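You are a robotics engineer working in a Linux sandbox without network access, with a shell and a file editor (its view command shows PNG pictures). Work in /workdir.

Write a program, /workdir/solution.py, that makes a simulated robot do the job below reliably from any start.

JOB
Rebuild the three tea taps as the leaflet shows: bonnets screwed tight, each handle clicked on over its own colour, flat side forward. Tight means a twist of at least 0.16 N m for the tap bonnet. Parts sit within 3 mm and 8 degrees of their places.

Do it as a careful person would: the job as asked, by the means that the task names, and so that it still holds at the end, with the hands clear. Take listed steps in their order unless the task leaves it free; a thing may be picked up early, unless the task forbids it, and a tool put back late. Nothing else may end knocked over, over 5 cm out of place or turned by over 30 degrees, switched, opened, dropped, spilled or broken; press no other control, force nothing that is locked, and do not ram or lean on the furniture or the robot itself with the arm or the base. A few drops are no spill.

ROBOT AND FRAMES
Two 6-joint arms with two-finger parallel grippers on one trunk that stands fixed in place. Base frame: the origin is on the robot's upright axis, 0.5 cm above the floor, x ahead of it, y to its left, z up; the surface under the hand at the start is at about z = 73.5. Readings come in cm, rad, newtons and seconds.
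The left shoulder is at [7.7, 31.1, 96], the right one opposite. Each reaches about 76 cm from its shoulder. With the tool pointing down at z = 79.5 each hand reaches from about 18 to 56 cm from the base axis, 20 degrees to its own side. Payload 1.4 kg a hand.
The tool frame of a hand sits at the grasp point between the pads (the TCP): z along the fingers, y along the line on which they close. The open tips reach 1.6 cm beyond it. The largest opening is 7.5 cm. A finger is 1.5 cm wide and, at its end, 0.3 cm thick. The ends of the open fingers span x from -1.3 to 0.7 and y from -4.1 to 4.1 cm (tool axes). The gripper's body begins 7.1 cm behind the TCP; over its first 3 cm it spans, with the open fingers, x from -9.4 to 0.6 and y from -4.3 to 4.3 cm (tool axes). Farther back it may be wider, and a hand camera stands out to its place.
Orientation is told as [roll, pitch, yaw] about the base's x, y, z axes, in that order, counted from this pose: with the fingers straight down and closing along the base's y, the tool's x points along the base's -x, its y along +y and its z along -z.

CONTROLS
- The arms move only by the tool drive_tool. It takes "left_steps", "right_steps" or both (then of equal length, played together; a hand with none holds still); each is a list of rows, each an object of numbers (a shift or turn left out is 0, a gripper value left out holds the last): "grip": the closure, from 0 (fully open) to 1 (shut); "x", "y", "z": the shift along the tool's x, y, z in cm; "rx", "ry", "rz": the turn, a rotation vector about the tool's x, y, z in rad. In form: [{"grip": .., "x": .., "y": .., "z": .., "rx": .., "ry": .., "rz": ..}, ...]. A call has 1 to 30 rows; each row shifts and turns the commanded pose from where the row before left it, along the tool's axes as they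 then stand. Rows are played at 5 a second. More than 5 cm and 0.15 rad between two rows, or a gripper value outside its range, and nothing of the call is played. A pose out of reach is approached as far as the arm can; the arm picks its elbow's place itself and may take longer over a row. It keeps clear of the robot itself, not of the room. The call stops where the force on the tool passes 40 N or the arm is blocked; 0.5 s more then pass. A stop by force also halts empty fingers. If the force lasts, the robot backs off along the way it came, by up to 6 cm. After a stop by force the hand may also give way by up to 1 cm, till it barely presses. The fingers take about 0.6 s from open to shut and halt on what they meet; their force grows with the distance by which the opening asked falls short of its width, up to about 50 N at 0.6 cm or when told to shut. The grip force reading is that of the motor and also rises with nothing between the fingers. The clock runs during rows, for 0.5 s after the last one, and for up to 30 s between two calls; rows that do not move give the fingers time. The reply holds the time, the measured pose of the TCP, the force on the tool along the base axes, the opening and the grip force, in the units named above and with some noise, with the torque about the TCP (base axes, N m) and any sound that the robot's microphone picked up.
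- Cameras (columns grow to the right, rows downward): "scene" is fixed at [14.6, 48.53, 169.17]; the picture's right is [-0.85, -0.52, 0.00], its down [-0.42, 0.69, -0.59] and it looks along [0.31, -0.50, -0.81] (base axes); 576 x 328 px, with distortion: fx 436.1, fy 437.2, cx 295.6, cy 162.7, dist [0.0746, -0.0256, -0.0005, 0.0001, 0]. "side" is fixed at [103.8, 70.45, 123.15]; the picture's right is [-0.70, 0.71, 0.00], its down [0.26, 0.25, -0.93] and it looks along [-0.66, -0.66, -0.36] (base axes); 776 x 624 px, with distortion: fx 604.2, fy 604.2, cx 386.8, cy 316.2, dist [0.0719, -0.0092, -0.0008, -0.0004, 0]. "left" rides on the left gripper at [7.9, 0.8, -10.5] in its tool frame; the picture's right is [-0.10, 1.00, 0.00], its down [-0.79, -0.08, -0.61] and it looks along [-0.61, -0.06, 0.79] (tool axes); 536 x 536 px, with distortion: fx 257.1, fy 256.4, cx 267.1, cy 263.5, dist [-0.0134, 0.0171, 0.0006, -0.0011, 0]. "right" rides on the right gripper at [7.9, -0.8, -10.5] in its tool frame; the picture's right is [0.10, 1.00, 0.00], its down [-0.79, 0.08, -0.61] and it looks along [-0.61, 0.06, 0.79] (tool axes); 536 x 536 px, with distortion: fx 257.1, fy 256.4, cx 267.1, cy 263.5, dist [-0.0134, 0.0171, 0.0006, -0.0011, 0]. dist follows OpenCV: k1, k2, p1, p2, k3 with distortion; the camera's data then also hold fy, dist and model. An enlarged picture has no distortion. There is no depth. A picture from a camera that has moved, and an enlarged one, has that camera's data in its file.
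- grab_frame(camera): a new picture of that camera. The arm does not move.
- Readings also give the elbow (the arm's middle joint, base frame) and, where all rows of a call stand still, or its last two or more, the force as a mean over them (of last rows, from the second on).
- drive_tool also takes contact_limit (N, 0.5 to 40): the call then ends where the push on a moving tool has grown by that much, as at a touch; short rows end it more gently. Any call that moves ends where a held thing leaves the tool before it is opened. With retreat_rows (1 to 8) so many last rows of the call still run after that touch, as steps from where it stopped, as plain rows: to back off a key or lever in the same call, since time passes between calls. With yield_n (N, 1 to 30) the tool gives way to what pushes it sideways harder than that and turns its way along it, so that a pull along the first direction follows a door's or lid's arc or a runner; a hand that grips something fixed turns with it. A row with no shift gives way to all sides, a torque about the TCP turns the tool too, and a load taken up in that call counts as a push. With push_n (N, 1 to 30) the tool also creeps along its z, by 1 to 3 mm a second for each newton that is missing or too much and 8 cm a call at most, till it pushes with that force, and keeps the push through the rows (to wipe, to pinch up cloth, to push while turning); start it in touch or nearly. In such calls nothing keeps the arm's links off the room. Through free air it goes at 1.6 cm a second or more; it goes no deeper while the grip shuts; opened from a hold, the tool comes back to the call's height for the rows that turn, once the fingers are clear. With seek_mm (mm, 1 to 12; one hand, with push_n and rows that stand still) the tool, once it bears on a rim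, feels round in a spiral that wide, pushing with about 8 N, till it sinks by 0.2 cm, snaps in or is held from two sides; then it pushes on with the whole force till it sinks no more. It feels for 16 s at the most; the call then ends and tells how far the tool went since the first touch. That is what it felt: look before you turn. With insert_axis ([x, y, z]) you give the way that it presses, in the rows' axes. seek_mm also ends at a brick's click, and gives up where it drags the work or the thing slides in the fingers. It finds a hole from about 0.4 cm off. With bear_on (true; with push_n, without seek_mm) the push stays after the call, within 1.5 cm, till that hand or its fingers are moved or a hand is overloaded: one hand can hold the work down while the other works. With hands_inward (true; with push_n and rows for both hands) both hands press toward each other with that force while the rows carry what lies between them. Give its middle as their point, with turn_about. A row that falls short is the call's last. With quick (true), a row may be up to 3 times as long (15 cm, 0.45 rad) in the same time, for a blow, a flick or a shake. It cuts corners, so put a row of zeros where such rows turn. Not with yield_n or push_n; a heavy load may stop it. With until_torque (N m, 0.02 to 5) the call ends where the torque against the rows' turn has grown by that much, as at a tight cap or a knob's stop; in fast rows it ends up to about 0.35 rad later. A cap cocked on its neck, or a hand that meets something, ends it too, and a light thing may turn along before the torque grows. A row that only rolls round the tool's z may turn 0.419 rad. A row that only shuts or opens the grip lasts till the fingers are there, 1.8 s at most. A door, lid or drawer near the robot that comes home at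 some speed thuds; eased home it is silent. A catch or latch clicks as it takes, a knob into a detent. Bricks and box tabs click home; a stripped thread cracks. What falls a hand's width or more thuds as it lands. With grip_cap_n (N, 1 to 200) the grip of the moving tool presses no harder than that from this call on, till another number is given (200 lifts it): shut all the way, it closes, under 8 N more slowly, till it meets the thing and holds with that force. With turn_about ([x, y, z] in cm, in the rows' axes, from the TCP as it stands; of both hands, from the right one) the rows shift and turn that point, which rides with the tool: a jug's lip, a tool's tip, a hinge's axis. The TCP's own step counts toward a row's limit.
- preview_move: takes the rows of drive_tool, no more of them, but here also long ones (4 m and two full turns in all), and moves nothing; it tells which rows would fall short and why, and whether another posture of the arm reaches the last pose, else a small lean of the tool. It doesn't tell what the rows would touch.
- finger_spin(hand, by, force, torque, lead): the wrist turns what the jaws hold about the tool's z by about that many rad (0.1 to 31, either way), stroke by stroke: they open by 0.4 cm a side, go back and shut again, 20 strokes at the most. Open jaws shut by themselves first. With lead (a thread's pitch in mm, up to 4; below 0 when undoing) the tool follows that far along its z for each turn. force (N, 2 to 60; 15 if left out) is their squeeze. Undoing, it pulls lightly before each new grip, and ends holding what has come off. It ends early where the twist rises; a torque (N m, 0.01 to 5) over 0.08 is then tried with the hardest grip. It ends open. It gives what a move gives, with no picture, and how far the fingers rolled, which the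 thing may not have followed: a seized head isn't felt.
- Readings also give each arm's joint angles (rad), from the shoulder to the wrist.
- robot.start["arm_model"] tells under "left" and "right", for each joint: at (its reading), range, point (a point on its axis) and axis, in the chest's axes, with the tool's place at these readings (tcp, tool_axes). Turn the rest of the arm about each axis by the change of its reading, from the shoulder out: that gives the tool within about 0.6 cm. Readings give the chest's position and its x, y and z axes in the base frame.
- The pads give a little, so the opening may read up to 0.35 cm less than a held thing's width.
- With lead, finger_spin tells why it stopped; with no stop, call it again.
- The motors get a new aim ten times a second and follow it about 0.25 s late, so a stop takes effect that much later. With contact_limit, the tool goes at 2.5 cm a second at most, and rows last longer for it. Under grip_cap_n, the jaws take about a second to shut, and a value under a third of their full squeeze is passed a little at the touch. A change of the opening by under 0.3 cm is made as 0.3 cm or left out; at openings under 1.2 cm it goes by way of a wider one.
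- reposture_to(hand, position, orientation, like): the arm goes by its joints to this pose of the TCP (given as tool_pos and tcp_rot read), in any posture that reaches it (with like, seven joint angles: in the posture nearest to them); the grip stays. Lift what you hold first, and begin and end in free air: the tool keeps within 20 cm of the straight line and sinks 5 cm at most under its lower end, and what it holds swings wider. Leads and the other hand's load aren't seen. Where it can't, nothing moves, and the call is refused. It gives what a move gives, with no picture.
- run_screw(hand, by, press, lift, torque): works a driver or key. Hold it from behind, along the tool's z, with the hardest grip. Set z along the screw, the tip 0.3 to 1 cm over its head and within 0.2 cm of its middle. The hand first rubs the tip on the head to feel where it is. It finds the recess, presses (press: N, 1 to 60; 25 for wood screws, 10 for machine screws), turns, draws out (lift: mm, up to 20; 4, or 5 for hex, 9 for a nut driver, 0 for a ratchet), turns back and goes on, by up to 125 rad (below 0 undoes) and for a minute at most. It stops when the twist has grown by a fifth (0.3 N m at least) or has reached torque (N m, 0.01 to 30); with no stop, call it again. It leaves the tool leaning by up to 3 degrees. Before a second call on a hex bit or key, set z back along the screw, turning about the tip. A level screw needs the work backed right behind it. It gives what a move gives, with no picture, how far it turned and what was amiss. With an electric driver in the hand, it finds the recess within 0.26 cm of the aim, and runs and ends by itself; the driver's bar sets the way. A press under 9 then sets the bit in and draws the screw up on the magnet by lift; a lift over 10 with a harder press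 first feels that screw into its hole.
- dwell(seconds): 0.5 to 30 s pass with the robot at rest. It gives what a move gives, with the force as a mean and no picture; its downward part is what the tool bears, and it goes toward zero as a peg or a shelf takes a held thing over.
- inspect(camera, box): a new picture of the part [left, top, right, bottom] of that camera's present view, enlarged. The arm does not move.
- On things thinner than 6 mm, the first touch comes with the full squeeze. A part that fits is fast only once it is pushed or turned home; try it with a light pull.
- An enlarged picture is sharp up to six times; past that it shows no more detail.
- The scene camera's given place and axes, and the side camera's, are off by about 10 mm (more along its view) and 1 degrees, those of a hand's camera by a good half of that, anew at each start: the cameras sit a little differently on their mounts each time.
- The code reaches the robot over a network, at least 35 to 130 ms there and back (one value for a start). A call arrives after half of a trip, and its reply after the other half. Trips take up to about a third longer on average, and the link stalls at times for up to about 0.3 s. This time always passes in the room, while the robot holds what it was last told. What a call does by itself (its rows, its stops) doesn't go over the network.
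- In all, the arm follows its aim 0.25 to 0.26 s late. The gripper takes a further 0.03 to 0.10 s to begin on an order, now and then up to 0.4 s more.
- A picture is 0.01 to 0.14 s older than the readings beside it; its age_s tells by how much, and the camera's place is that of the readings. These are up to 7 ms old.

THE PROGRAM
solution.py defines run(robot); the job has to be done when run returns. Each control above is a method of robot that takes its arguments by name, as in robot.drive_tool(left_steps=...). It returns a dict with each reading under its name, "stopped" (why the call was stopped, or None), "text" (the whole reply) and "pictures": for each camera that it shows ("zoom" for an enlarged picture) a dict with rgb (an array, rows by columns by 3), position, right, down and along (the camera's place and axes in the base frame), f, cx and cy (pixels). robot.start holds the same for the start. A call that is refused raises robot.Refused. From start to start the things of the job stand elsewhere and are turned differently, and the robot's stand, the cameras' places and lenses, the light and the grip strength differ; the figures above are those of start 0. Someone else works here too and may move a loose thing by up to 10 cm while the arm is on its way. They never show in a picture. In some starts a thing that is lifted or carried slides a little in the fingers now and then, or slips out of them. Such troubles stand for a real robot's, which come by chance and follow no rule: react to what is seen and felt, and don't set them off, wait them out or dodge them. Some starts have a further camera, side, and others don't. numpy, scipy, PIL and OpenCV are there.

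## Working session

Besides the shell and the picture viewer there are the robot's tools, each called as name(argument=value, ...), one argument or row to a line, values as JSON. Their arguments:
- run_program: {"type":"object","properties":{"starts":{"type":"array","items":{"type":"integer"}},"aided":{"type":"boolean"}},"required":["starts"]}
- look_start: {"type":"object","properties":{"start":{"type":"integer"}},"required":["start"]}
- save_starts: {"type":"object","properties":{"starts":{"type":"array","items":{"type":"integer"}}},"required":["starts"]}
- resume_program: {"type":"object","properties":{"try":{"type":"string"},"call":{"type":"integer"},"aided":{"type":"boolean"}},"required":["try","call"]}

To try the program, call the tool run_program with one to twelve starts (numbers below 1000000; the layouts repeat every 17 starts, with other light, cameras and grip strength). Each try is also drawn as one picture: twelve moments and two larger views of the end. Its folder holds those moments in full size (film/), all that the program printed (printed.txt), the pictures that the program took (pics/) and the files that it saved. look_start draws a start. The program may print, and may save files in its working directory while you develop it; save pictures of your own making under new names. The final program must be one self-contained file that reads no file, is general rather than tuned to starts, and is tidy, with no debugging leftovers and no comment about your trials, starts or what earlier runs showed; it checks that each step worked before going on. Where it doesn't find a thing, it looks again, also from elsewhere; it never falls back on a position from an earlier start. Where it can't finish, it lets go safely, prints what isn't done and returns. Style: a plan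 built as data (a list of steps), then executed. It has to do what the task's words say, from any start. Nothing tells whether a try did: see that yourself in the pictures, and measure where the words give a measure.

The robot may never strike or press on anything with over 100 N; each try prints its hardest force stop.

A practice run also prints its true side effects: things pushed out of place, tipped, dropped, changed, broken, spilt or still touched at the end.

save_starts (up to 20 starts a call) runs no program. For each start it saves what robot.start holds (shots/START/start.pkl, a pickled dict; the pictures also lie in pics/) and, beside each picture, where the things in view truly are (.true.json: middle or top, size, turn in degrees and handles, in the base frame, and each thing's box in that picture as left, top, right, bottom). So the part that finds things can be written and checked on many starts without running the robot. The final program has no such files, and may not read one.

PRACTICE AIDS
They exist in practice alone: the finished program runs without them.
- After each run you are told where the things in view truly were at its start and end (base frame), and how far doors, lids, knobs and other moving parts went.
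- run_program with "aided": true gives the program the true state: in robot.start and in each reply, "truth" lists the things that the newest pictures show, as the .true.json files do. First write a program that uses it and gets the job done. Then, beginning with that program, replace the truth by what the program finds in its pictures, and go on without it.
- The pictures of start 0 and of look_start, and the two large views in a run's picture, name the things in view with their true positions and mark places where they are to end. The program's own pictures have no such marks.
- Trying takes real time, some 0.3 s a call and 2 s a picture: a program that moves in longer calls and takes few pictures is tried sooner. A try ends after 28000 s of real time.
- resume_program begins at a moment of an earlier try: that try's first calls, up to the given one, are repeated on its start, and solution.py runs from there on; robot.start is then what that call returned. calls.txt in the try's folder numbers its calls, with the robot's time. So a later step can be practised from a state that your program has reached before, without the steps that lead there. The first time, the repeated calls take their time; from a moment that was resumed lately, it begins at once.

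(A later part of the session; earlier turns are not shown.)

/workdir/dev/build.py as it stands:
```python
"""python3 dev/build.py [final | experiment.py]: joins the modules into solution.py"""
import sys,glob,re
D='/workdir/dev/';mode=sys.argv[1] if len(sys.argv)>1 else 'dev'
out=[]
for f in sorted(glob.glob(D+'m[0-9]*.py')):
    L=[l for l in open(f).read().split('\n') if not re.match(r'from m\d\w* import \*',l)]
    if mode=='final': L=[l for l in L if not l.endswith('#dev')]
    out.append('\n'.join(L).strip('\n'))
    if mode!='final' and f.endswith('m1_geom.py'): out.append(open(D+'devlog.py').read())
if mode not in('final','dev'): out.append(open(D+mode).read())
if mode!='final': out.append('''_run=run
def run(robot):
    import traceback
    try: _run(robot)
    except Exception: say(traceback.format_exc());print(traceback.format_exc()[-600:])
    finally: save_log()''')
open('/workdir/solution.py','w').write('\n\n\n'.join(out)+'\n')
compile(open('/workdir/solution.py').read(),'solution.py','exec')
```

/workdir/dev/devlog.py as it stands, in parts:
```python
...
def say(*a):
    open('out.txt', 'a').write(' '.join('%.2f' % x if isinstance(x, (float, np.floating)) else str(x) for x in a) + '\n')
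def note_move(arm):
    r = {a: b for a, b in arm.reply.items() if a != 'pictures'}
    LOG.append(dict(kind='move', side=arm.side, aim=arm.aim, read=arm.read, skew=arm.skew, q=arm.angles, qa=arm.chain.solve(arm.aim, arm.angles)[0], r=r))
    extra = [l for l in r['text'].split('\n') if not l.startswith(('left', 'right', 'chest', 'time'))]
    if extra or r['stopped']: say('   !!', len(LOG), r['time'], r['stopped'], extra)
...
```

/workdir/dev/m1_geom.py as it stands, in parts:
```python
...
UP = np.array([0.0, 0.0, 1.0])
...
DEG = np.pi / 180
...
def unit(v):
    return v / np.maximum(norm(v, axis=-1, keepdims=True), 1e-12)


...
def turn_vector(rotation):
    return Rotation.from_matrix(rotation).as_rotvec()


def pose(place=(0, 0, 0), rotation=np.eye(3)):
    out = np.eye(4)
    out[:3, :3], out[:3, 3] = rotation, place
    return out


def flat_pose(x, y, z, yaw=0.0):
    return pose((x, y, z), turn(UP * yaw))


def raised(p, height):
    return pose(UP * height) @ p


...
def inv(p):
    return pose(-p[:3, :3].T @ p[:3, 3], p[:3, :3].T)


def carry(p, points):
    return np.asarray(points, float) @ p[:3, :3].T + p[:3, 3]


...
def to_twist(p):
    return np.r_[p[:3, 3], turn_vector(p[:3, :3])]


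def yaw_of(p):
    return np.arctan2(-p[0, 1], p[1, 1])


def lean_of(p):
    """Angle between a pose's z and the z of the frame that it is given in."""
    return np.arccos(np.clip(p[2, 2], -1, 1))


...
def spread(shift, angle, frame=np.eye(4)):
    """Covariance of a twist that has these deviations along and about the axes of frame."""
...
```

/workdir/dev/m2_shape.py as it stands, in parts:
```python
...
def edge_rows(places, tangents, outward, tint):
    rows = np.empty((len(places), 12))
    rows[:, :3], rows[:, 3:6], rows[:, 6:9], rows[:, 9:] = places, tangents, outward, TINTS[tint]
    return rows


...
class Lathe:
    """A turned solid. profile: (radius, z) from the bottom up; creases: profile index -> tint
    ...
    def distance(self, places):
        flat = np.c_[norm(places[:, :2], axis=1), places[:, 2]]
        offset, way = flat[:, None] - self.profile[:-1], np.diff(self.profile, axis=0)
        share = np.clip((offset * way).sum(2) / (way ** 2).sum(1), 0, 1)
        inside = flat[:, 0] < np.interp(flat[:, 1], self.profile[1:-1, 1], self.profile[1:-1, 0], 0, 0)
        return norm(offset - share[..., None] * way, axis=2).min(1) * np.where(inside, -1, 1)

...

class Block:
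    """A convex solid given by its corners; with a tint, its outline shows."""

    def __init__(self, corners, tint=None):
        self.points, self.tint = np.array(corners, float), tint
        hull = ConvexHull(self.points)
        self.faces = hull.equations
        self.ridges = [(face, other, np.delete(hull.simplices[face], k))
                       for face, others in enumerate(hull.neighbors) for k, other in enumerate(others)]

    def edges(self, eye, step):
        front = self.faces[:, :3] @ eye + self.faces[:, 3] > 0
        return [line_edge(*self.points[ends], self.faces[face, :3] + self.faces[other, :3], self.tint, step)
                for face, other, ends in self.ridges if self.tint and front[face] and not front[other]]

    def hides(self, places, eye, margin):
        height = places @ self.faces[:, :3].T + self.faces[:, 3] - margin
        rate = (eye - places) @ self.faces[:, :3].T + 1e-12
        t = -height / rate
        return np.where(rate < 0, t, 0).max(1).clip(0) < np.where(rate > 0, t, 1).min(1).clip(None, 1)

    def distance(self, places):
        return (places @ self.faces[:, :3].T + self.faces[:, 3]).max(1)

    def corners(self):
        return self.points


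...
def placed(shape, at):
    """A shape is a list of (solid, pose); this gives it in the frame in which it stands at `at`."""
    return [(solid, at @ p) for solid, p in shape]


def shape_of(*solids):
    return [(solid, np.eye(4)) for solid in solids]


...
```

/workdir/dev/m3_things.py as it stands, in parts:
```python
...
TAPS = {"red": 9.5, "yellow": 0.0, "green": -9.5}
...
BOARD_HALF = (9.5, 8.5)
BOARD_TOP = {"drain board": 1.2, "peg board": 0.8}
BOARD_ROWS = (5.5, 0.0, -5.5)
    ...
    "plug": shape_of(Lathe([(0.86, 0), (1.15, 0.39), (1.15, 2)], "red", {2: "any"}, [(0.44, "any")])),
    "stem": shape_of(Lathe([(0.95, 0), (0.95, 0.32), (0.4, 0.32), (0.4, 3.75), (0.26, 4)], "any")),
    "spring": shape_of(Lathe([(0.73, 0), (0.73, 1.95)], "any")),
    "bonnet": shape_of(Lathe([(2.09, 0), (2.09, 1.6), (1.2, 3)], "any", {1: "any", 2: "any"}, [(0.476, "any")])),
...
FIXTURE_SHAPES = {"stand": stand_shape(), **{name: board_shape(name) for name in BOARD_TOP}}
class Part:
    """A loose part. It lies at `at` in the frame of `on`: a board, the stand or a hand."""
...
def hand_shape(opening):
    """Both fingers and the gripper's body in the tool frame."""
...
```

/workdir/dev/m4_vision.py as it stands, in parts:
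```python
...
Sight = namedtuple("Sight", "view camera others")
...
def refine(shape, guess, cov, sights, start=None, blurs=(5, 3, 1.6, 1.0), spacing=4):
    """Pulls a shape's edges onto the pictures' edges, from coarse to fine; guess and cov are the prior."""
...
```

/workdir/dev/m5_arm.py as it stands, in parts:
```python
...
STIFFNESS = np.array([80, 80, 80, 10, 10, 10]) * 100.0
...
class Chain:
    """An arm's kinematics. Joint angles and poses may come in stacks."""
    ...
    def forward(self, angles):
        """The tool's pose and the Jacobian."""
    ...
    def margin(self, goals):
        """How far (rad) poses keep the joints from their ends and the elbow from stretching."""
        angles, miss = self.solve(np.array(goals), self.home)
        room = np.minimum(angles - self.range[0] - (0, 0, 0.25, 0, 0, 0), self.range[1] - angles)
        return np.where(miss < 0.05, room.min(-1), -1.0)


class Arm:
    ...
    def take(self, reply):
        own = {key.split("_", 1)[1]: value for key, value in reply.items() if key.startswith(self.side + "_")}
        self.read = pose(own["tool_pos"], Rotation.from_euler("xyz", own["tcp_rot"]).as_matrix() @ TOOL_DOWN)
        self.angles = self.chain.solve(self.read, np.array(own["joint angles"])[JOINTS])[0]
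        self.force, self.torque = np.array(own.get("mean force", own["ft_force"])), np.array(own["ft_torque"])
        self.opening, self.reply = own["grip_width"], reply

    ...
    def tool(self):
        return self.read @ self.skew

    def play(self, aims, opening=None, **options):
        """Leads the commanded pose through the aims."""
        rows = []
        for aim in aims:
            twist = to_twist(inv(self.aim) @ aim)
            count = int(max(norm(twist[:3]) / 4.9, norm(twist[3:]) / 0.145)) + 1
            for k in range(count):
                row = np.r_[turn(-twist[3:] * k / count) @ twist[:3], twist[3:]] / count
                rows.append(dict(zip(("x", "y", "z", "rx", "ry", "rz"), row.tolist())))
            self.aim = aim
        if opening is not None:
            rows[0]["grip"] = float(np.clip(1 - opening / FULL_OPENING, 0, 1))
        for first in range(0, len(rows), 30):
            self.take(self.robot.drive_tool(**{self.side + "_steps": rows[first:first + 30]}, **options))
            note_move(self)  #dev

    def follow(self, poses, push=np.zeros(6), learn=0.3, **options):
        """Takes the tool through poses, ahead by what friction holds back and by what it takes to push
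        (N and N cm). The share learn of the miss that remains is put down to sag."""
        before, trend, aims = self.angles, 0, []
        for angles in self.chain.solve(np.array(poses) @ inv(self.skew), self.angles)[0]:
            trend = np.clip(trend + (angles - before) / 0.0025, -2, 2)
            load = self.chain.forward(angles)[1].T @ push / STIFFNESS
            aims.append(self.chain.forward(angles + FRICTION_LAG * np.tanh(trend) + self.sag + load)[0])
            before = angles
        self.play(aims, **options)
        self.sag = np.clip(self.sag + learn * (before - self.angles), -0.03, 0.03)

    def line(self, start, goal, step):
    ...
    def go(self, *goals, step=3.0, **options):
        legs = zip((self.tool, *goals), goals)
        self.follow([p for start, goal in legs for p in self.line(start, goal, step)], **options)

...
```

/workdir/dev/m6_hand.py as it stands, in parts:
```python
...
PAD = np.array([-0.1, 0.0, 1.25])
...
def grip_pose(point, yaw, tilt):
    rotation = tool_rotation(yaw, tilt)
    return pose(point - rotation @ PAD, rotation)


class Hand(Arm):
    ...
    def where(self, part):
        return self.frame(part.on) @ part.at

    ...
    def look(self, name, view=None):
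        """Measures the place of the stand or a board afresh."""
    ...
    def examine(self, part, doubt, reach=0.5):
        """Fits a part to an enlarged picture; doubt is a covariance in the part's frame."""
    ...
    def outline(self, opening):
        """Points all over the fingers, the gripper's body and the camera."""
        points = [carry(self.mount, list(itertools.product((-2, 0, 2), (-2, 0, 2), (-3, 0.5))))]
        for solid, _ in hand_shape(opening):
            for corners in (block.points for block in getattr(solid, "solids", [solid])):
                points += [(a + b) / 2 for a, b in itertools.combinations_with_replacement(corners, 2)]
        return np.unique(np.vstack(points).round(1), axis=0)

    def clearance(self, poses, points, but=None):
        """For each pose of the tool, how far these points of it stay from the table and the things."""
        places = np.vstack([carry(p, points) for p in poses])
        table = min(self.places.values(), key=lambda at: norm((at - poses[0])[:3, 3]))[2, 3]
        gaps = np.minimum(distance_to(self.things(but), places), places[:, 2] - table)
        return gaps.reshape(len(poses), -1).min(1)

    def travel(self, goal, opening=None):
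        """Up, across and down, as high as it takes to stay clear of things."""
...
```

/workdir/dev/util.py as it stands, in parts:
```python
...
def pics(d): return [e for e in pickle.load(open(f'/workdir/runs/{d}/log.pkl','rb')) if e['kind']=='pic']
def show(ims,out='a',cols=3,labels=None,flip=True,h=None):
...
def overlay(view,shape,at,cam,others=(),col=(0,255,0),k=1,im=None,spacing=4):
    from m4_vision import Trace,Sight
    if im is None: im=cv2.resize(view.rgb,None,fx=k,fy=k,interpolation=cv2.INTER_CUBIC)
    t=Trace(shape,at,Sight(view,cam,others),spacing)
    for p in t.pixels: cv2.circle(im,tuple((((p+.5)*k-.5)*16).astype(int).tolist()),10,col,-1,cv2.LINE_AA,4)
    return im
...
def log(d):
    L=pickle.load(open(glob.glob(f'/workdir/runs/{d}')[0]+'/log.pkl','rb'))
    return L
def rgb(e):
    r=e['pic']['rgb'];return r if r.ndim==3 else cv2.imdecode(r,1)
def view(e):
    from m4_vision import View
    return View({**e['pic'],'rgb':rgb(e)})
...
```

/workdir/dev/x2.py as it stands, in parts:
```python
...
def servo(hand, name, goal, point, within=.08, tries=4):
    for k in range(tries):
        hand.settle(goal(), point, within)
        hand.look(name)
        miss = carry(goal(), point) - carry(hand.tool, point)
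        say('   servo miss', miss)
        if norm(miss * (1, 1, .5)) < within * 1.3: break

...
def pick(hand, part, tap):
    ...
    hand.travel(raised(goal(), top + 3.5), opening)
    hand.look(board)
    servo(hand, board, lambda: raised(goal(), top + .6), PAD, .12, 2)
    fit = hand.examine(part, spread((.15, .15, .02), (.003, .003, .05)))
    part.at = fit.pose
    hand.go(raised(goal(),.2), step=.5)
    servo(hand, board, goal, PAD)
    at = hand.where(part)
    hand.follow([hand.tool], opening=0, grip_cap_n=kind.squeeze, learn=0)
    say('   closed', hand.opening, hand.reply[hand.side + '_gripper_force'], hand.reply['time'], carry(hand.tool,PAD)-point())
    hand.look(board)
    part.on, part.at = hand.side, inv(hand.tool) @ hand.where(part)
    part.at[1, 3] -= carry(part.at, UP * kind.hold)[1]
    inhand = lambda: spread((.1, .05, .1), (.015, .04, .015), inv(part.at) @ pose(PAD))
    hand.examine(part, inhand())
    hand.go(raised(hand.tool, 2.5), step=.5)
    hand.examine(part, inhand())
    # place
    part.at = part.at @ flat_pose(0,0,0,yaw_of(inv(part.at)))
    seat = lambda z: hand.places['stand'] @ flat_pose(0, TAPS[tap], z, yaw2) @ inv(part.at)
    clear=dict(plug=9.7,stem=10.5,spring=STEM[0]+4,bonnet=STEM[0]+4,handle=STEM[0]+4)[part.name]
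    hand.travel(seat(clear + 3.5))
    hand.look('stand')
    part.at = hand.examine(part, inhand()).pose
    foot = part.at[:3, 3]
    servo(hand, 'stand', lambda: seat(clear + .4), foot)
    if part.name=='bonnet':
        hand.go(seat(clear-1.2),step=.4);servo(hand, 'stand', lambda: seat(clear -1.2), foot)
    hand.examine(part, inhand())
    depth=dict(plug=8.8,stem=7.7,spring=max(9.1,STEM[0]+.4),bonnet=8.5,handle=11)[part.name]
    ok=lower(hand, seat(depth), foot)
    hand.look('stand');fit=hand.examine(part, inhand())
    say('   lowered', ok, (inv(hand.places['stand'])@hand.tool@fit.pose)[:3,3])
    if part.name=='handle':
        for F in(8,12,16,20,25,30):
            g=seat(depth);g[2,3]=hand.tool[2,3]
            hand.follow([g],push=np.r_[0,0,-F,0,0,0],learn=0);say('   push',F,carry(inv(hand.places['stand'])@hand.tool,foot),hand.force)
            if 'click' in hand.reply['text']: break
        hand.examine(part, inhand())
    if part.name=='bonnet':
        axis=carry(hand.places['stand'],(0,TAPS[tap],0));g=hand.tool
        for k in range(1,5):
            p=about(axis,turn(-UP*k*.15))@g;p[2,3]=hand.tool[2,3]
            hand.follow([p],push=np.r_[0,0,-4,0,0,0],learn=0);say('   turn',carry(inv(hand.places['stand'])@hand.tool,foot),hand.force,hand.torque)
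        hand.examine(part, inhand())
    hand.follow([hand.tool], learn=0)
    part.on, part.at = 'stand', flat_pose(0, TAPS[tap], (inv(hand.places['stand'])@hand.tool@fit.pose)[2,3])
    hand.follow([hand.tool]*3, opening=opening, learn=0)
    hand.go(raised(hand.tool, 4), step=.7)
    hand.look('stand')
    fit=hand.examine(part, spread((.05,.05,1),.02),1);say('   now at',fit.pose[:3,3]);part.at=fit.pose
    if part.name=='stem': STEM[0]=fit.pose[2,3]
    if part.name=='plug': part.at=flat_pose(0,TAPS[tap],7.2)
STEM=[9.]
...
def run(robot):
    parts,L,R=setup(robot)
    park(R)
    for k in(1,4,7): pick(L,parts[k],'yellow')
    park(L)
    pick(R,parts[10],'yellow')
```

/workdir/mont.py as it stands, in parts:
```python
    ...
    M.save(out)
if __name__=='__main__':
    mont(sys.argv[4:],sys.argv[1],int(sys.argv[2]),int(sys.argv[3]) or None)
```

```bash
cd /workdir && cat > dev/v.py <<'EOF'
"""v.py run idx... [-h H] [-c cols] [-n]: pictures of a log with their fits"""
import sys;sys.path.insert(0,'/workdir/dev')
from util import *
from m4_vision import *
def mkparts(e):
    P=[]
    for n,on,at,c in e['parts']:
        p=Part(n,on,at);p.colour=c;P.append(p)
    return P
def draw(e,plain=False):
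    v=view(e);im=v.rgb.copy();tool=e['read']@e['skew'];cam=tool@e['mount'];P=mkparts(e)
    H=placed(hand_shape(round(e['w'],1)),tool)
    for what,at,sup in ([] if plain else e['fits']):
        sh=P[what].shape if isinstance(what,int) else FIXTURE_SHAPES[what]+[s for p in P if p.on==what for s in placed(p.shape,p.at)]
        overlay(v,sh,at,cam,H,im=im,spacing=7)
    if not plain: overlay(v,hand_shape(e['w']),tool,cam,col=(255,255,0),im=im,spacing=9)
    return im
if __name__=='__main__':
    a=sys.argv[1:];o={}
    for k in('-h','-c'):
        if k in a: i=a.index(k);o[k]=int(a[i+1]);del a[i:i+2]
    plain='-n' in a;a=[x for x in a if x!='-n']
    ims=[];lab=[]
    for x in a:
        if '_' in x: L=log(x);continue
        i=int(x)
        while L[i]['kind']!='pic': i+=1
        ims.append(draw(L[i],plain));lab.append(i)
    show(ims,cols=o.get('-c',4),labels=lab,h=o.get('-h',360))
EOF
python3 dev/v.py 009_start0 31 45 58 80 121 128 145 182 202 213 214 216
```

```text
(no output)
```

View /workdir/tmp/a.png

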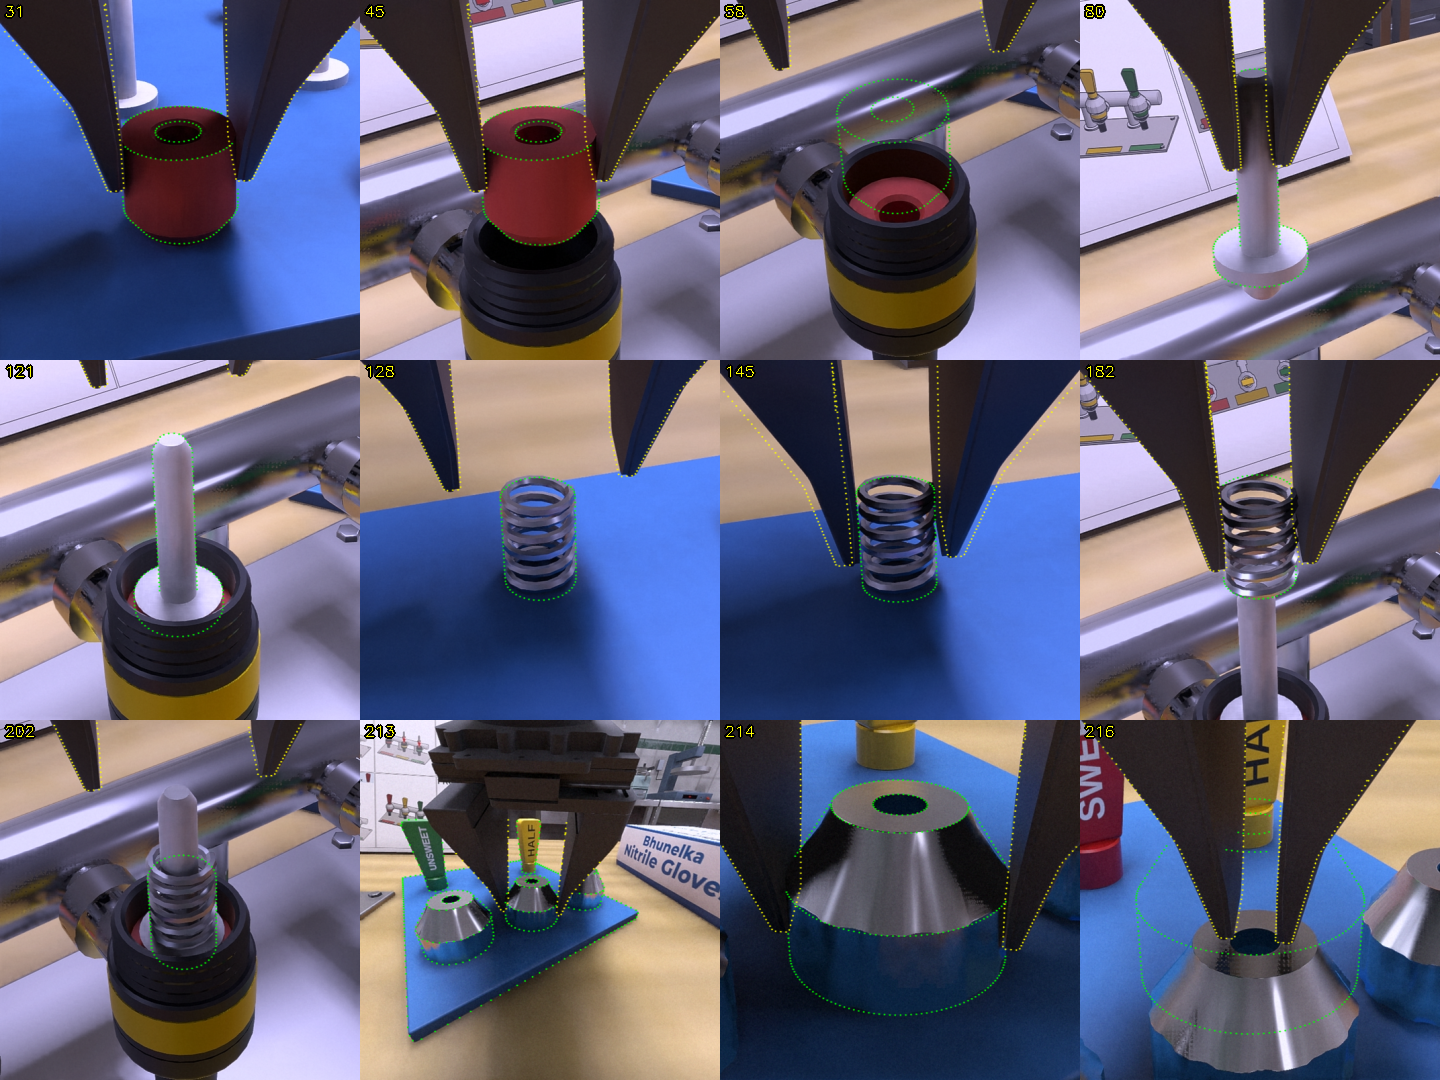

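```bash
cd /workdir && cat > t.py <<'EOF'
import sys;sys.path.insert(0,'dev')
from util import *
L=log('009_start0')
c=lambda i,y0,y1,x0,x1:rgb(L[i])[::-1,::-1][y0:y1,x0:x1]
P=pics('006_start0')
show([c(128,160,370,190,340),c(150,160,370,220,370),P[11]['pic']['rgb'][::-1,::-1][120:420,160:380],c(103,300,470,200,330)],cols=4,h=500,flip=False)
for i in(211,212,215): print(L[i]['r']['text'].split('right_tool_pos')[1][:260])
EOF
python3 t.py
```

```text
Traceback (most recent call last):
  File "/workdir/t.py", line 7, in <module>
    for i in(211,212,215): print(L[i]['r']['text'].split('right_tool_pos')[1][:260])
                                 ~~~~^^^^^
KeyError: 'r'
```

View /workdir/tmp/a.png

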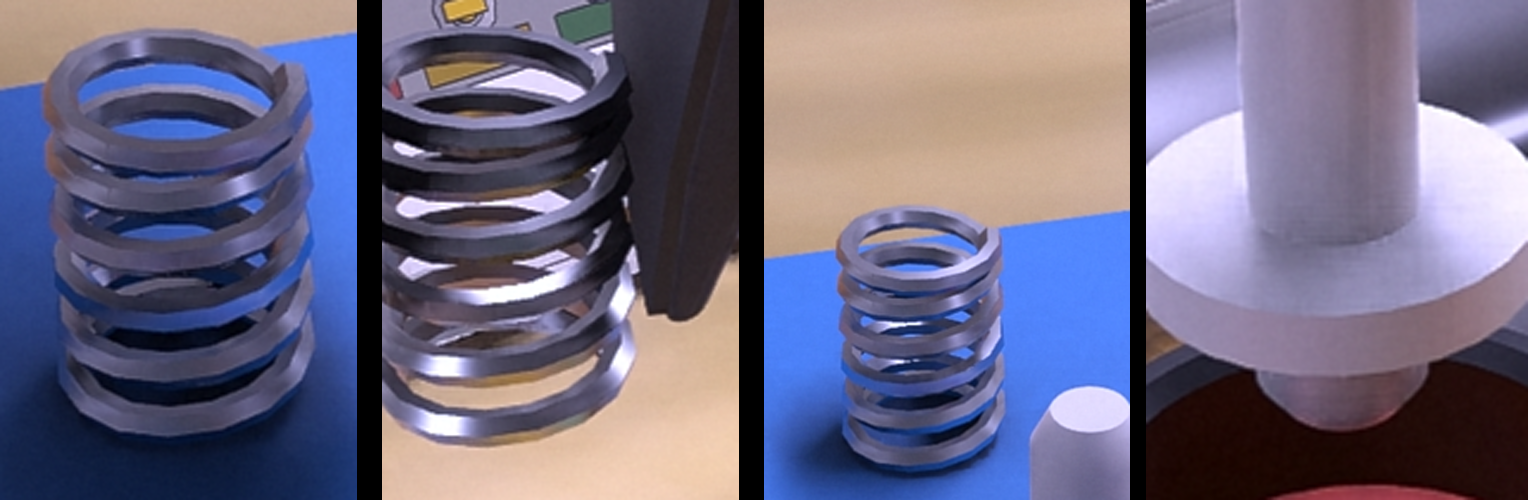

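```bash
cd /workdir && python3 - <<'EOF'
p='dev/m2_shape.py';s=open(p).read()
s=s.replace('''class Block:''','''class Coil(Lathe):
    """A wire wound round z. climb: (turns, z) along it. It hides things as a full cylinder would."""

    def __init__(self, radius, wire, climb):
        turns, heights = np.transpose(climb)
        super().__init__([(radius + wire, heights[0] - wire), (radius + wire, heights[-1] + wire)], "any")
        self.radius, self.wire, self.turns, self.heights = radius, wire, turns, heights

    def edges(self, eye, step):
        along = np.arange(0, self.turns[-1], 1.5 * step / (2 * np.pi * self.radius))
        radial = np.c_[np.cos(2 * np.pi * along), np.sin(2 * np.pi * along), 0 * along]
        core = radial * self.radius + UP * np.interp(along, self.turns, self.heights)[:, None]
        tangent, to_eye = unit(np.gradient(core, axis=0)), unit(eye - core)
        nearest_turn = abs(along - (self.turns[-1] if eye[2] > self.heights.mean() else 0)) < 0.9
        front = nearest_turn | (radial @ unit(eye * (1, 1, 0)) > 0.2)
        side = unit(np.cross(tangent, to_eye))
        return [edge_rows(core + sign * self.wire * side, tangent, sign * side, "any")[front] for sign in (1, -1)]

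    def hides(self, places, eye, margin):
        own = (margin < 0) & (abs(self.distance(places)) < 2.1 * self.wire)
        return super().hides(places, eye, margin) & ~own


class Block:''')
open(p,'w').write(s)
EOF
cat > t.py <<'EOF'
import sys;sys.path.insert(0,'dev')
from v import *
from scipy.optimize import minimize
L=log('009_start0')
D=[]
for i in(128,145):
    e=L[i];tool=e['read']@e['skew'];P=mkparts(e)[7];fr=tool if P.on=='left' else e['places'][P.on]
    D.append((Sight(view(e),tool@e['mount'],placed(hand_shape(1.5 if i>130 else 3.1),tool)),e['places']['drain board']@pose((6,0,1.2))))
def sh(x): return [(Coil(x[0],x[1],[(0,x[1]),(x[2],x[3]),(6-x[2],2-x[3]),(6,2-x[1])]),flat_pose(0,0,0,-np.pi/2))]
def fits(x): return [refine(sh(x),g,spread((.1,.1,.02),(.003,.003,.02)),[s],blurs=(3,1.5,1)) for s,g in D]
R=[]
for a in(.5,.75,1,1.25):
  for z in np.arange(.14,.36,.04)*a+.08:
    x=[.66,.078,a,z];R.append((np.mean([f.support for f in fits(x)]),x))
R.sort(reverse=True);print(R[:4])
r=minimize(lambda x:-np.mean([f.support for f in fits(x)]),R[0][1],method='Nelder-Mead',options=dict(maxfev=80));print(r.x,r.fun)
F=fits(r.x);print([to_twist(inv(g)@f.pose) for f,(s,g) in zip(F,D)])
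show([overlay(s.view,sh(r.x),f.pose,s.camera,s.others,k=2)[320:760,380:700] for f,(s,g) in zip(F,D)])
for i in(210,212,215): print(L[i]['r']['text'].split('right_tool_pos')[1][:200].replace('\n',' '))
EOF
OMP_NUM_THREADS=1 python3 t.py
```

```text
[(np.float64(0.46549815858498855), [0.66, 0.078, 0.75, np.float64(0.185)]), (np.float64(0.4438911287792598), [0.66, 0.078, 1, np.float64(0.22000000000000003)]), (np.float64(0.41382238020619866), [0.66, 0.078, 0.75, np.float64(0.21500000000000002)]), (np.float64(0.39587504540289314), [0.66, 0.078, 1, np.float64(0.26)])]
[0.654 0.095 0.615 0.108] -0.5643775874572234
[array([ 0.058, -0.001, -0.005,  0.002,  0.001, -0.   ]), array([ 0.055,  0.01 , -0.001,  0.002, -0.001,  0.002])]
: [53.01, -31.81, 76.04] right_tcp_rot: [-0.004, -0.373, -0.173] right_ft_force: [-1.3, -0.2, 1.6] right_ft_torque: [0.02, -0.01, -0.04] right_grip_width: 5.18 right_gripper_force: 0.0 right_joint ang
: [53.02, -31.92, 76.08] right_tcp_rot: [-0.004, -0.375, -0.175] right_ft_force: [1.1, -0.3, 0.2] right_ft_torque: [-0.04, 0.04, 0.02] right_grip_width: 4.1 right_gripper_force: 24.0 right_joint angle
: [53.03, -31.91, 78.86] right_tcp_rot: [-0.004, -0.377, -0.173] right_ft_force: [0.8, 0.1, 0.4] right_ft_torque: [-0.02, 0.0, 0.01] right_grip_width: 0.85 right_gripper_force: 0.1 right_joint angles:
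```

View /workdir/tmp/a.png

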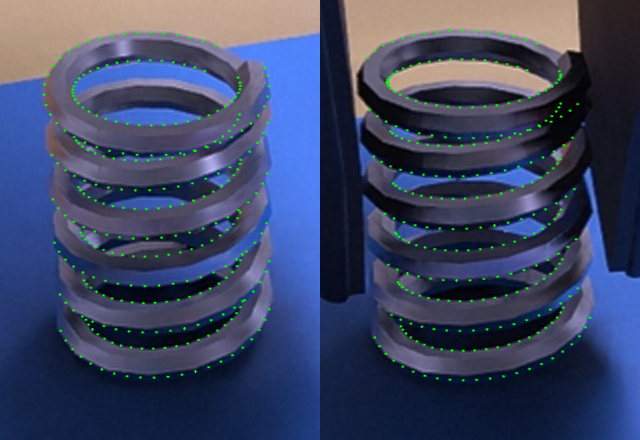

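```bash
cd /workdir && cat > t.py <<'EOF'
import sys;sys.path.insert(0,'dev')
from v import *
from m5_arm import *
st=pickle.load(open('shots/0/start.pkl','rb'));C={s:Chain(st,s) for s in('left','right')}
for d in('008_start0','009_start0'):
  L=log(d);E=[]
  for i,e in enumerate(L):
    if e['kind']!='move': continue
    s=e['side'];c=C[s];w=np.r_[e['r'][s+'_ft_force'],np.array(e['r'][s+'_ft_torque'])*100]
    a=c.forward(e['q']-c.forward(e['q'])[1].T@w/STIFFNESS)[0]
    E.append(np.r_[i,(a-e['aim'])[:3,3]*10,turn_vector((a@inv(e['aim']))[:3,:3])/DEG])
  E=np.array(E)
  for lo,hi in((0,60),(60,80),(80,150),(150,214),(214,300)):
    m=(E[:,0]>=lo)&(E[:,0]<hi)
    if m.any(): print(d,lo,E[m,1:].mean(0).round(2),E[m,1:].std(0).round(2))
EOF
OMP_NUM_THREADS=1 python3 t.py
```

```text
008_start0 0 [-0.74  0.65 -0.66  0.16  0.11 -0.09] [5.88 5.61 5.22 1.38 1.55 0.31]
008_start0 60 [ 1.65 -3.14  1.73 -0.85 -0.49 -0.25] [4.97 6.27 4.21 1.39 1.06 0.28]
008_start0 80 [ 3.52 -5.05 18.49 -1.42 -0.8  -0.24] [4.24 3.81 7.8  0.93 1.   0.19]
009_start0 0 [ 0.6  -2.07  4.05 -0.42 -0.69  0.01] [6.92 5.89 6.6  1.33 1.91 0.34]
009_start0 60 [ 1.88 -3.17  4.21 -0.55 -1.08 -0.13] [7.31 5.62 7.12 1.5  1.94 0.35]
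009_start0 80 [-1.46  0.35  2.88 -0.13 -0.14  0.  ] [10.03  6.54  8.41  1.69  2.53  0.32]
009_start0 150 [-3.92  0.7  -0.43  0.33  0.55 -0.08] [15.13 12.43 12.48  3.18  4.09  0.35]
009_start0 214 [ 1.37  1.65  1.18  0.53 -0.46 -0.02] [10.31  7.33  7.51  1.8   2.68  0.26]
```

```bash
cd /workdir/dev && python3 - <<'EOF'
p='m3_things.py';s=open(p).read()
s=s.replace('''"spring": shape_of(Lathe([(0.73, 0), (0.73, 1.95)], "any")),''','''"spring": [(Coil(0.655, 0.093, [(0, 0.095), (0.6, 0.11), (5.4, 1.89), (6, 1.905)]), flat_pose(0, 0, 0, -np.pi / 2))],''')
s=s.replace('''"stem": shape_of(Lathe([(0.95, 0), (0.95, 0.32), (0.4, 0.32), (0.4, 3.75), (0.26, 4)], "any")),''','''"stem": shape_of(Lathe([(0.22, -0.8), (0.39, -0.55), (0.39, 0), (0.95, 0), (0.95, 0.31), (0.4, 0.31), (0.4, 3.75),
                            (0.26, 4)], "any")),''')
open(p,'w').write(s)
p='m5_arm.py';s=open(p).read()
s=s.replace('''            note_move(self)  #dev
''','''            note_move(self)  #dev
            if self.reply["stopped"]:
                self.aim = self.read
                break
''')
s=s.replace('''        self.sag = np.clip(self.sag + learn * (before - self.angles), -0.03, 0.03)
''','''        if not self.reply["stopped"]:
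            self.sag = np.clip(self.sag + learn * (before - self.angles), -0.03, 0.03)

    def grip(self, opening, squeeze=15):
        """Moves the fingers and waits till they rest."""
        self.follow([self.tool], learn=0, opening=opening, grip_cap_n=squeeze)
        for _ in range(6):
            before = self.opening
            self.take(self.robot.dwell(seconds=0.5))
            note_move(self)  #dev
            if abs(self.opening - before) < 0.03:
                break
''')
open(p,'w').write(s)
p='x2.py';s=open(p).read()
s=s.replace("hand.follow([hand.tool], opening=0, grip_cap_n=kind.squeeze, learn=0)","hand.grip(0,kind.squeeze)")
s=s.replace("    part.on, part.at = hand.side, inv(hand.tool) @ hand.where(part)\n","    old=part.at\n    part.on, part.at = hand.side, inv(hand.tool) @ hand.where(part)\n")
s=s.replace("    # place\n","""    if hand.opening<kind.width-.5:
        part.on,part.at=board,old;hand.go(raised(hand.tool,3));return pick(hand,part,tap)
""")
s=s.replace("""    hand.follow([hand.tool], learn=0)
""","").replace("hand.follow([hand.tool]*3, opening=opening, learn=0)","hand.grip(opening)")
s=s.replace("    pick(R,parts[10],'yellow')\n","""    pick(R,parts[10],'yellow')
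    screw(R,parts[10],'yellow')
    parts[14].colour='yellow'
    pick(R,parts[14],'yellow')
def screw(hand,part,tap):
    point=lambda:carry(hand.places['stand'],(0,TAPS[tap],part.at[2,3]+1.))
    Y=np.arange(-80,111,5)*DEG;best=None
    for tilt in np.arange(13,44,5)*DEG:
        P=[grip_pose(point(),y,tilt) for y in Y]
        ok=(hand.chain.margin([p@inv(hand.skew) for p in P])>.2)&(hand.clearance(P,hand.outline(5.6),part)>.6)
        say('tilt',tilt/DEG,Y[ok][[0,-1]]/DEG if ok.any() else None,ok.sum())
        if best is None or min(ok.sum(),19)>best[0]: best=(min(ok.sum(),19),tilt,Y[ok])
    _,tilt,Y=best;mid=Y.mean();half=min(np.ptp(Y)/2,45*DEG);a,b=mid+half,mid-half
    for stroke in range(10):
        goal=lambda:grip_pose(point(),a,tilt)
        if stroke==0: hand.travel(raised(goal(),4),5.6);hand.look('stand');hand.go(goal(),step=.7)
        else: hand.follow([grip_pose(point(),y,tilt) for y in np.linspace(yaw_of(hand.tool),a,14)])
        servo(hand,'stand',goal,PAD,.12,2)
        fit=hand.examine(part,spread((.1,.1,.3),(.05,.05,.02)));part.at=fit.pose
        say('STROKE',stroke,fit.pose[:3,3],lean_of(fit.pose)/DEG)
        hand.grip(0,12);base=None
        Ys=np.linspace(a,b,7)
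        for y0,y1 in zip(Ys,Ys[1:]):
            z=hand.tool[2,3];P=[grip_pose(point(),y,tilt) for y in np.linspace(y0,y1,4)[1:]]
            hand.follow([raised(p,z-p[2,3]) for p in P],push=np.r_[0,0,-3,0,0,0],learn=0)
            tz=(hand.torque+np.cross(hand.tool[:3,3]-carry(hand.tool,PAD),hand.force)/100)[2]
            say('      tw',y1/DEG,'lag',(yaw_of(hand.tool)-y1)/DEG,'tz',tz,carry(hand.tool,PAD)-point(),hand.force,hand.opening)
            if tz>.3: break
        hand.grip(5.6)
        if tz>.3: break
    hand.go(raised(hand.tool,4),step=.7);hand.look('stand')
    fit=hand.examine(part,spread((.1,.1,.3),(.05,.05,.02)));part.at=fit.pose;say('END',fit.pose[:3,3])
""")
s=s.replace("    hand.look('stand')\n    part.at = hand.examine","    hand.look('stand');assert hand.opening>kind.width-.5\n    part.at = hand.examine").replace("stem=7.7","stem=8.8").replace("    if part.name=='stem': STEM[0]=fit.pose[2,3]\n","")
open(p,'w').write(s)
EOF
python3 build.py x2.py
```

```text
(no output)
```

run_program(
  starts=[0,17,34],
  aided=true,
)

```text
start 0: the program ran to its end; ended at 521 s after 520 calls; force stops 0; side effects: none; picture: runs/010_start0/film.png
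truly, at the start (base frame, cm): rubber seat plug middle [45.0, 25.1, 75.7], turned -89.0 degrees; white stem middle [51.0, 25.2, 76.3], turned -89.0 degrees; steel spring middle [57.0, 25.2, 75.7], turned -89.0 degrees; rubber seat plug middle [45.1, 19.6, 75.7], turned -89.0 degrees; white stem middle [51.1, 19.7, 76.3], turned -89.0 degrees; steel spring middle [57.1, 19.7, 75.7], turned -89.0 degrees; rubber seat plug middle [45.1, 14.1, 75.7], turned -89.0 degrees; white stem middle [51.1, 14.2, 76.3], turned -89.0 degrees; steel spring middle [57.1, 14.2, 75.7], turned -89.0 degrees; tap bonnet middle [50.8, -27.1, 75.8], turned -61.0 degrees; red tap handle middle [61.7, -27.3, 77.5], turned -61.0 degrees; tap bonnet middle [53.4, -31.9, 75.8], turned -61.0 degrees; yellow tap handle middle [64.4, -32.1, 77.5], turned -61.0 degrees; tap bonnet middle [56.0, -36.7, 75.8], turned -61.0 degrees; green tap handle middle [59.1, -22.5, 77.5], turned -61.0 degrees; kitchen roll middle [60.6, 46.2, 85.0], turned -91.0 degrees
truly, at the end (base frame, cm): rubber seat plug middle [45.0, 25.1, 75.7], turned -89.0 degrees; white stem middle [51.0, 25.2, 76.3], turned -89.0 degrees; steel spring middle [57.0, 25.2, 75.7], turned -89.0 degrees; rubber seat plug middle [50.3, -3.7, 81.5], turned -109.0 degrees; white stem middle [50.3, -3.6, 84.1], turned -110.0 degrees; steel spring middle [50.3, -3.7, 83.8], turned -109.0 degrees; rubber seat plug middle [45.1, 14.1, 75.7], turned -89.0 degrees; white stem middle [51.1, 14.2, 76.3], turned -89.0 degrees; steel spring middle [57.1, 14.2, 75.7], turned -89.0 degrees; tap bonnet middle [50.7, -27.1, 75.8], turned -61.0 degrees; red tap handle middle [61.7, -27.3, 77.5], turned -61.0 degrees; tap bonnet middle [50.3, -3.7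, 83.8], turned -27.0 degrees; yellow tap handle middle [50.3, -3.7, 88.6], turned -90.0 degrees; tap bonnet middle [56.0, -36.7, 75.8], turned -61.0 degrees; green tap handle middle [59.1, -22.5, 77.5], turned -61.0 degrees; blue drain board middle [51.1, 19.7, 74.1], turned -89.0 degrees

start 17: the program ran to its end; ended at 483 s after 466 calls; force stops 0; side effects: none; picture: runs/010_start17/film.png
truly, at the start (base frame, cm): rubber seat plug middle [45.0, 25.1, 76.0], turned -89.0 degrees; white stem middle [51.0, 25.2, 76.6], turned -89.0 degrees; steel spring middle [57.0, 25.2, 76.0], turned -89.0 degrees; rubber seat plug middle [45.1, 19.6, 76.0], turned -89.0 degrees; white stem middle [51.1, 19.7, 76.6], turned -89.0 degrees; steel spring middle [57.1, 19.7, 76.0], turned -89.0 degrees; rubber seat plug middle [45.1, 14.1, 76.0], turned -89.0 degrees; white stem middle [51.1, 14.2, 76.6], turned -89.0 degrees; steel spring middle [57.1, 14.2, 76.0], turned -89.0 degrees; tap bonnet middle [50.8, -27.1, 76.1], turned -61.0 degrees; red tap handle middle [61.7, -27.3, 77.8], turned -61.0 degrees; tap bonnet middle [53.4, -31.9, 76.1], turned -61.0 degrees; yellow tap handle middle [64.4, -32.1, 77.8], turned -61.0 degrees; tap bonnet middle [56.0, -36.7, 76.1], turned -61.0 degrees; green tap handle middle [59.1, -22.5, 77.8], turned -61.0 degrees; kitchen roll middle [60.6, 46.2, 85.3], turned -91.0 degrees
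truly, at the end (base frame, cm): rubber seat plug middle [45.0, 25.1, 76.0], turned -89.0 degrees; white stem middle [51.0, 25.2, 76.6], turned -89.0 degrees; steel spring middle [57.0, 25.3, 76.0], turned -89.0 degrees; rubber seat plug middle [50.4, -3.7, 81.8], turned -128.0 degrees; white stem middle [50.3, -3.7, 84.4], turned -156.0 degrees; rubber seat plug middle [45.1, 14.1, 76.0], turned -89.0 degrees; white stem middle [51.1, 14.2, 76.6], turned -89.0 degrees; steel spring middle [57.1, 14.3, 76.0], turned -89.0 degrees; tap bonnet middle [50.7, -27.1, 76.1], turned -61.0 degrees; red tap handle middle [61.7, -27.3, 77.8], turned -61.0 degrees; tap bonnet middle [50.3, -3.7, 84.1], turned -30.0 degrees; yellow tap handle middle [50.3, -3.6, 88.8], turned -90.0 degrees; tap bonnet middle [56.0, -36.7, 76.1], turned -61.0 degrees; green tap handle middle [59.1, -22.5, 77.8], turned -61.0 degrees; blue drain board middle [51.1, 19.7, 74.4], turned -89.0 degrees; blue peg board middle [57.8, -29.5, 74.7], turned -61.0 degrees

start 34: the program ran to its end; ended at 5798 s after 6494 calls; force stops 1, the hardest at 124 N; side effects: none; picture: runs/010_start34/film.png
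truly, at the start (base frame, cm): rubber seat plug middle [45.0, 25.1, 75.6], turned -89.0 degrees; white stem middle [51.0, 25.2, 76.2], turned -89.0 degrees; steel spring middle [57.0, 25.2, 75.6], turned -89.0 degrees; rubber seat plug middle [45.1, 19.6, 75.6], turned -89.0 degrees; white stem middle [51.1, 19.7, 76.2], turned -89.0 degrees; steel spring middle [57.1, 19.7, 75.6], turned -89.0 degrees; rubber seat plug middle [45.1, 14.1, 75.6], turned -89.0 degrees; white stem middle [51.1, 14.2, 76.2], turned -89.0 degrees; steel spring middle [57.1, 14.2, 75.6], turned -89.0 degrees; tap bonnet middle [50.8, -27.1, 75.7], turned -61.0 degrees; red tap handle middle [61.7, -27.3, 77.4], turned -61.0 degrees; tap bonnet middle [53.4, -31.9, 75.7], turned -61.0 degrees; yellow tap handle middle [64.4, -32.1, 77.4], turned -61.0 degrees; tap bonnet middle [56.0, -36.7, 75.7], turned -61.0 degrees; green tap handle middle [59.1, -22.5, 77.4], turned -61.0 degrees; kitchen roll middle [60.6, 46.2, 84.9], turned -91.0 degrees
truly, at the end (base frame, cm): rubber seat plug middle [45.0, 25.1, 75.6], turned -89.0 degrees; white stem middle [51.0, 25.2, 76.2], turned -89.0 degrees; steel spring middle [57.0, 25.2, 75.6], turned -89.0 degrees; rubber seat plug middle [48.3, 23.9, 75.6], turned -93.0 degrees; white stem middle [43.7, -2.9, 74.3], turned 72.0 degrees; steel spring middle [43.5, -2.8, 74.2], turned 73.0 degrees; rubber seat plug middle [50.3, -3.7, 82.9], turned -102.0 degrees; white stem middle [51.1, 14.2, 76.2], turned -89.0 degrees; steel spring middle [57.1, 14.2, 75.6], turned -89.0 degrees; tap bonnet middle [50.7, -27.1, 75.7], turned -61.0 degrees; red tap handle middle [61.7, -27.3, 77.4], turned -61.0 degrees; tap bonnet middle [50.3, -3.7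, 83.7], turned -32.0 degrees; yellow tap handle middle [50.3, -3.7, 88.4], turned -91.0 degrees; tap bonnet middle [56.0, -36.7, 75.7], turned -61.0 degrees; green tap handle middle [59.1, -22.5, 77.4], turned -61.0 degrees; blue drain board middle [51.1, 19.7, 74.0], turned -89.0 degrees
```

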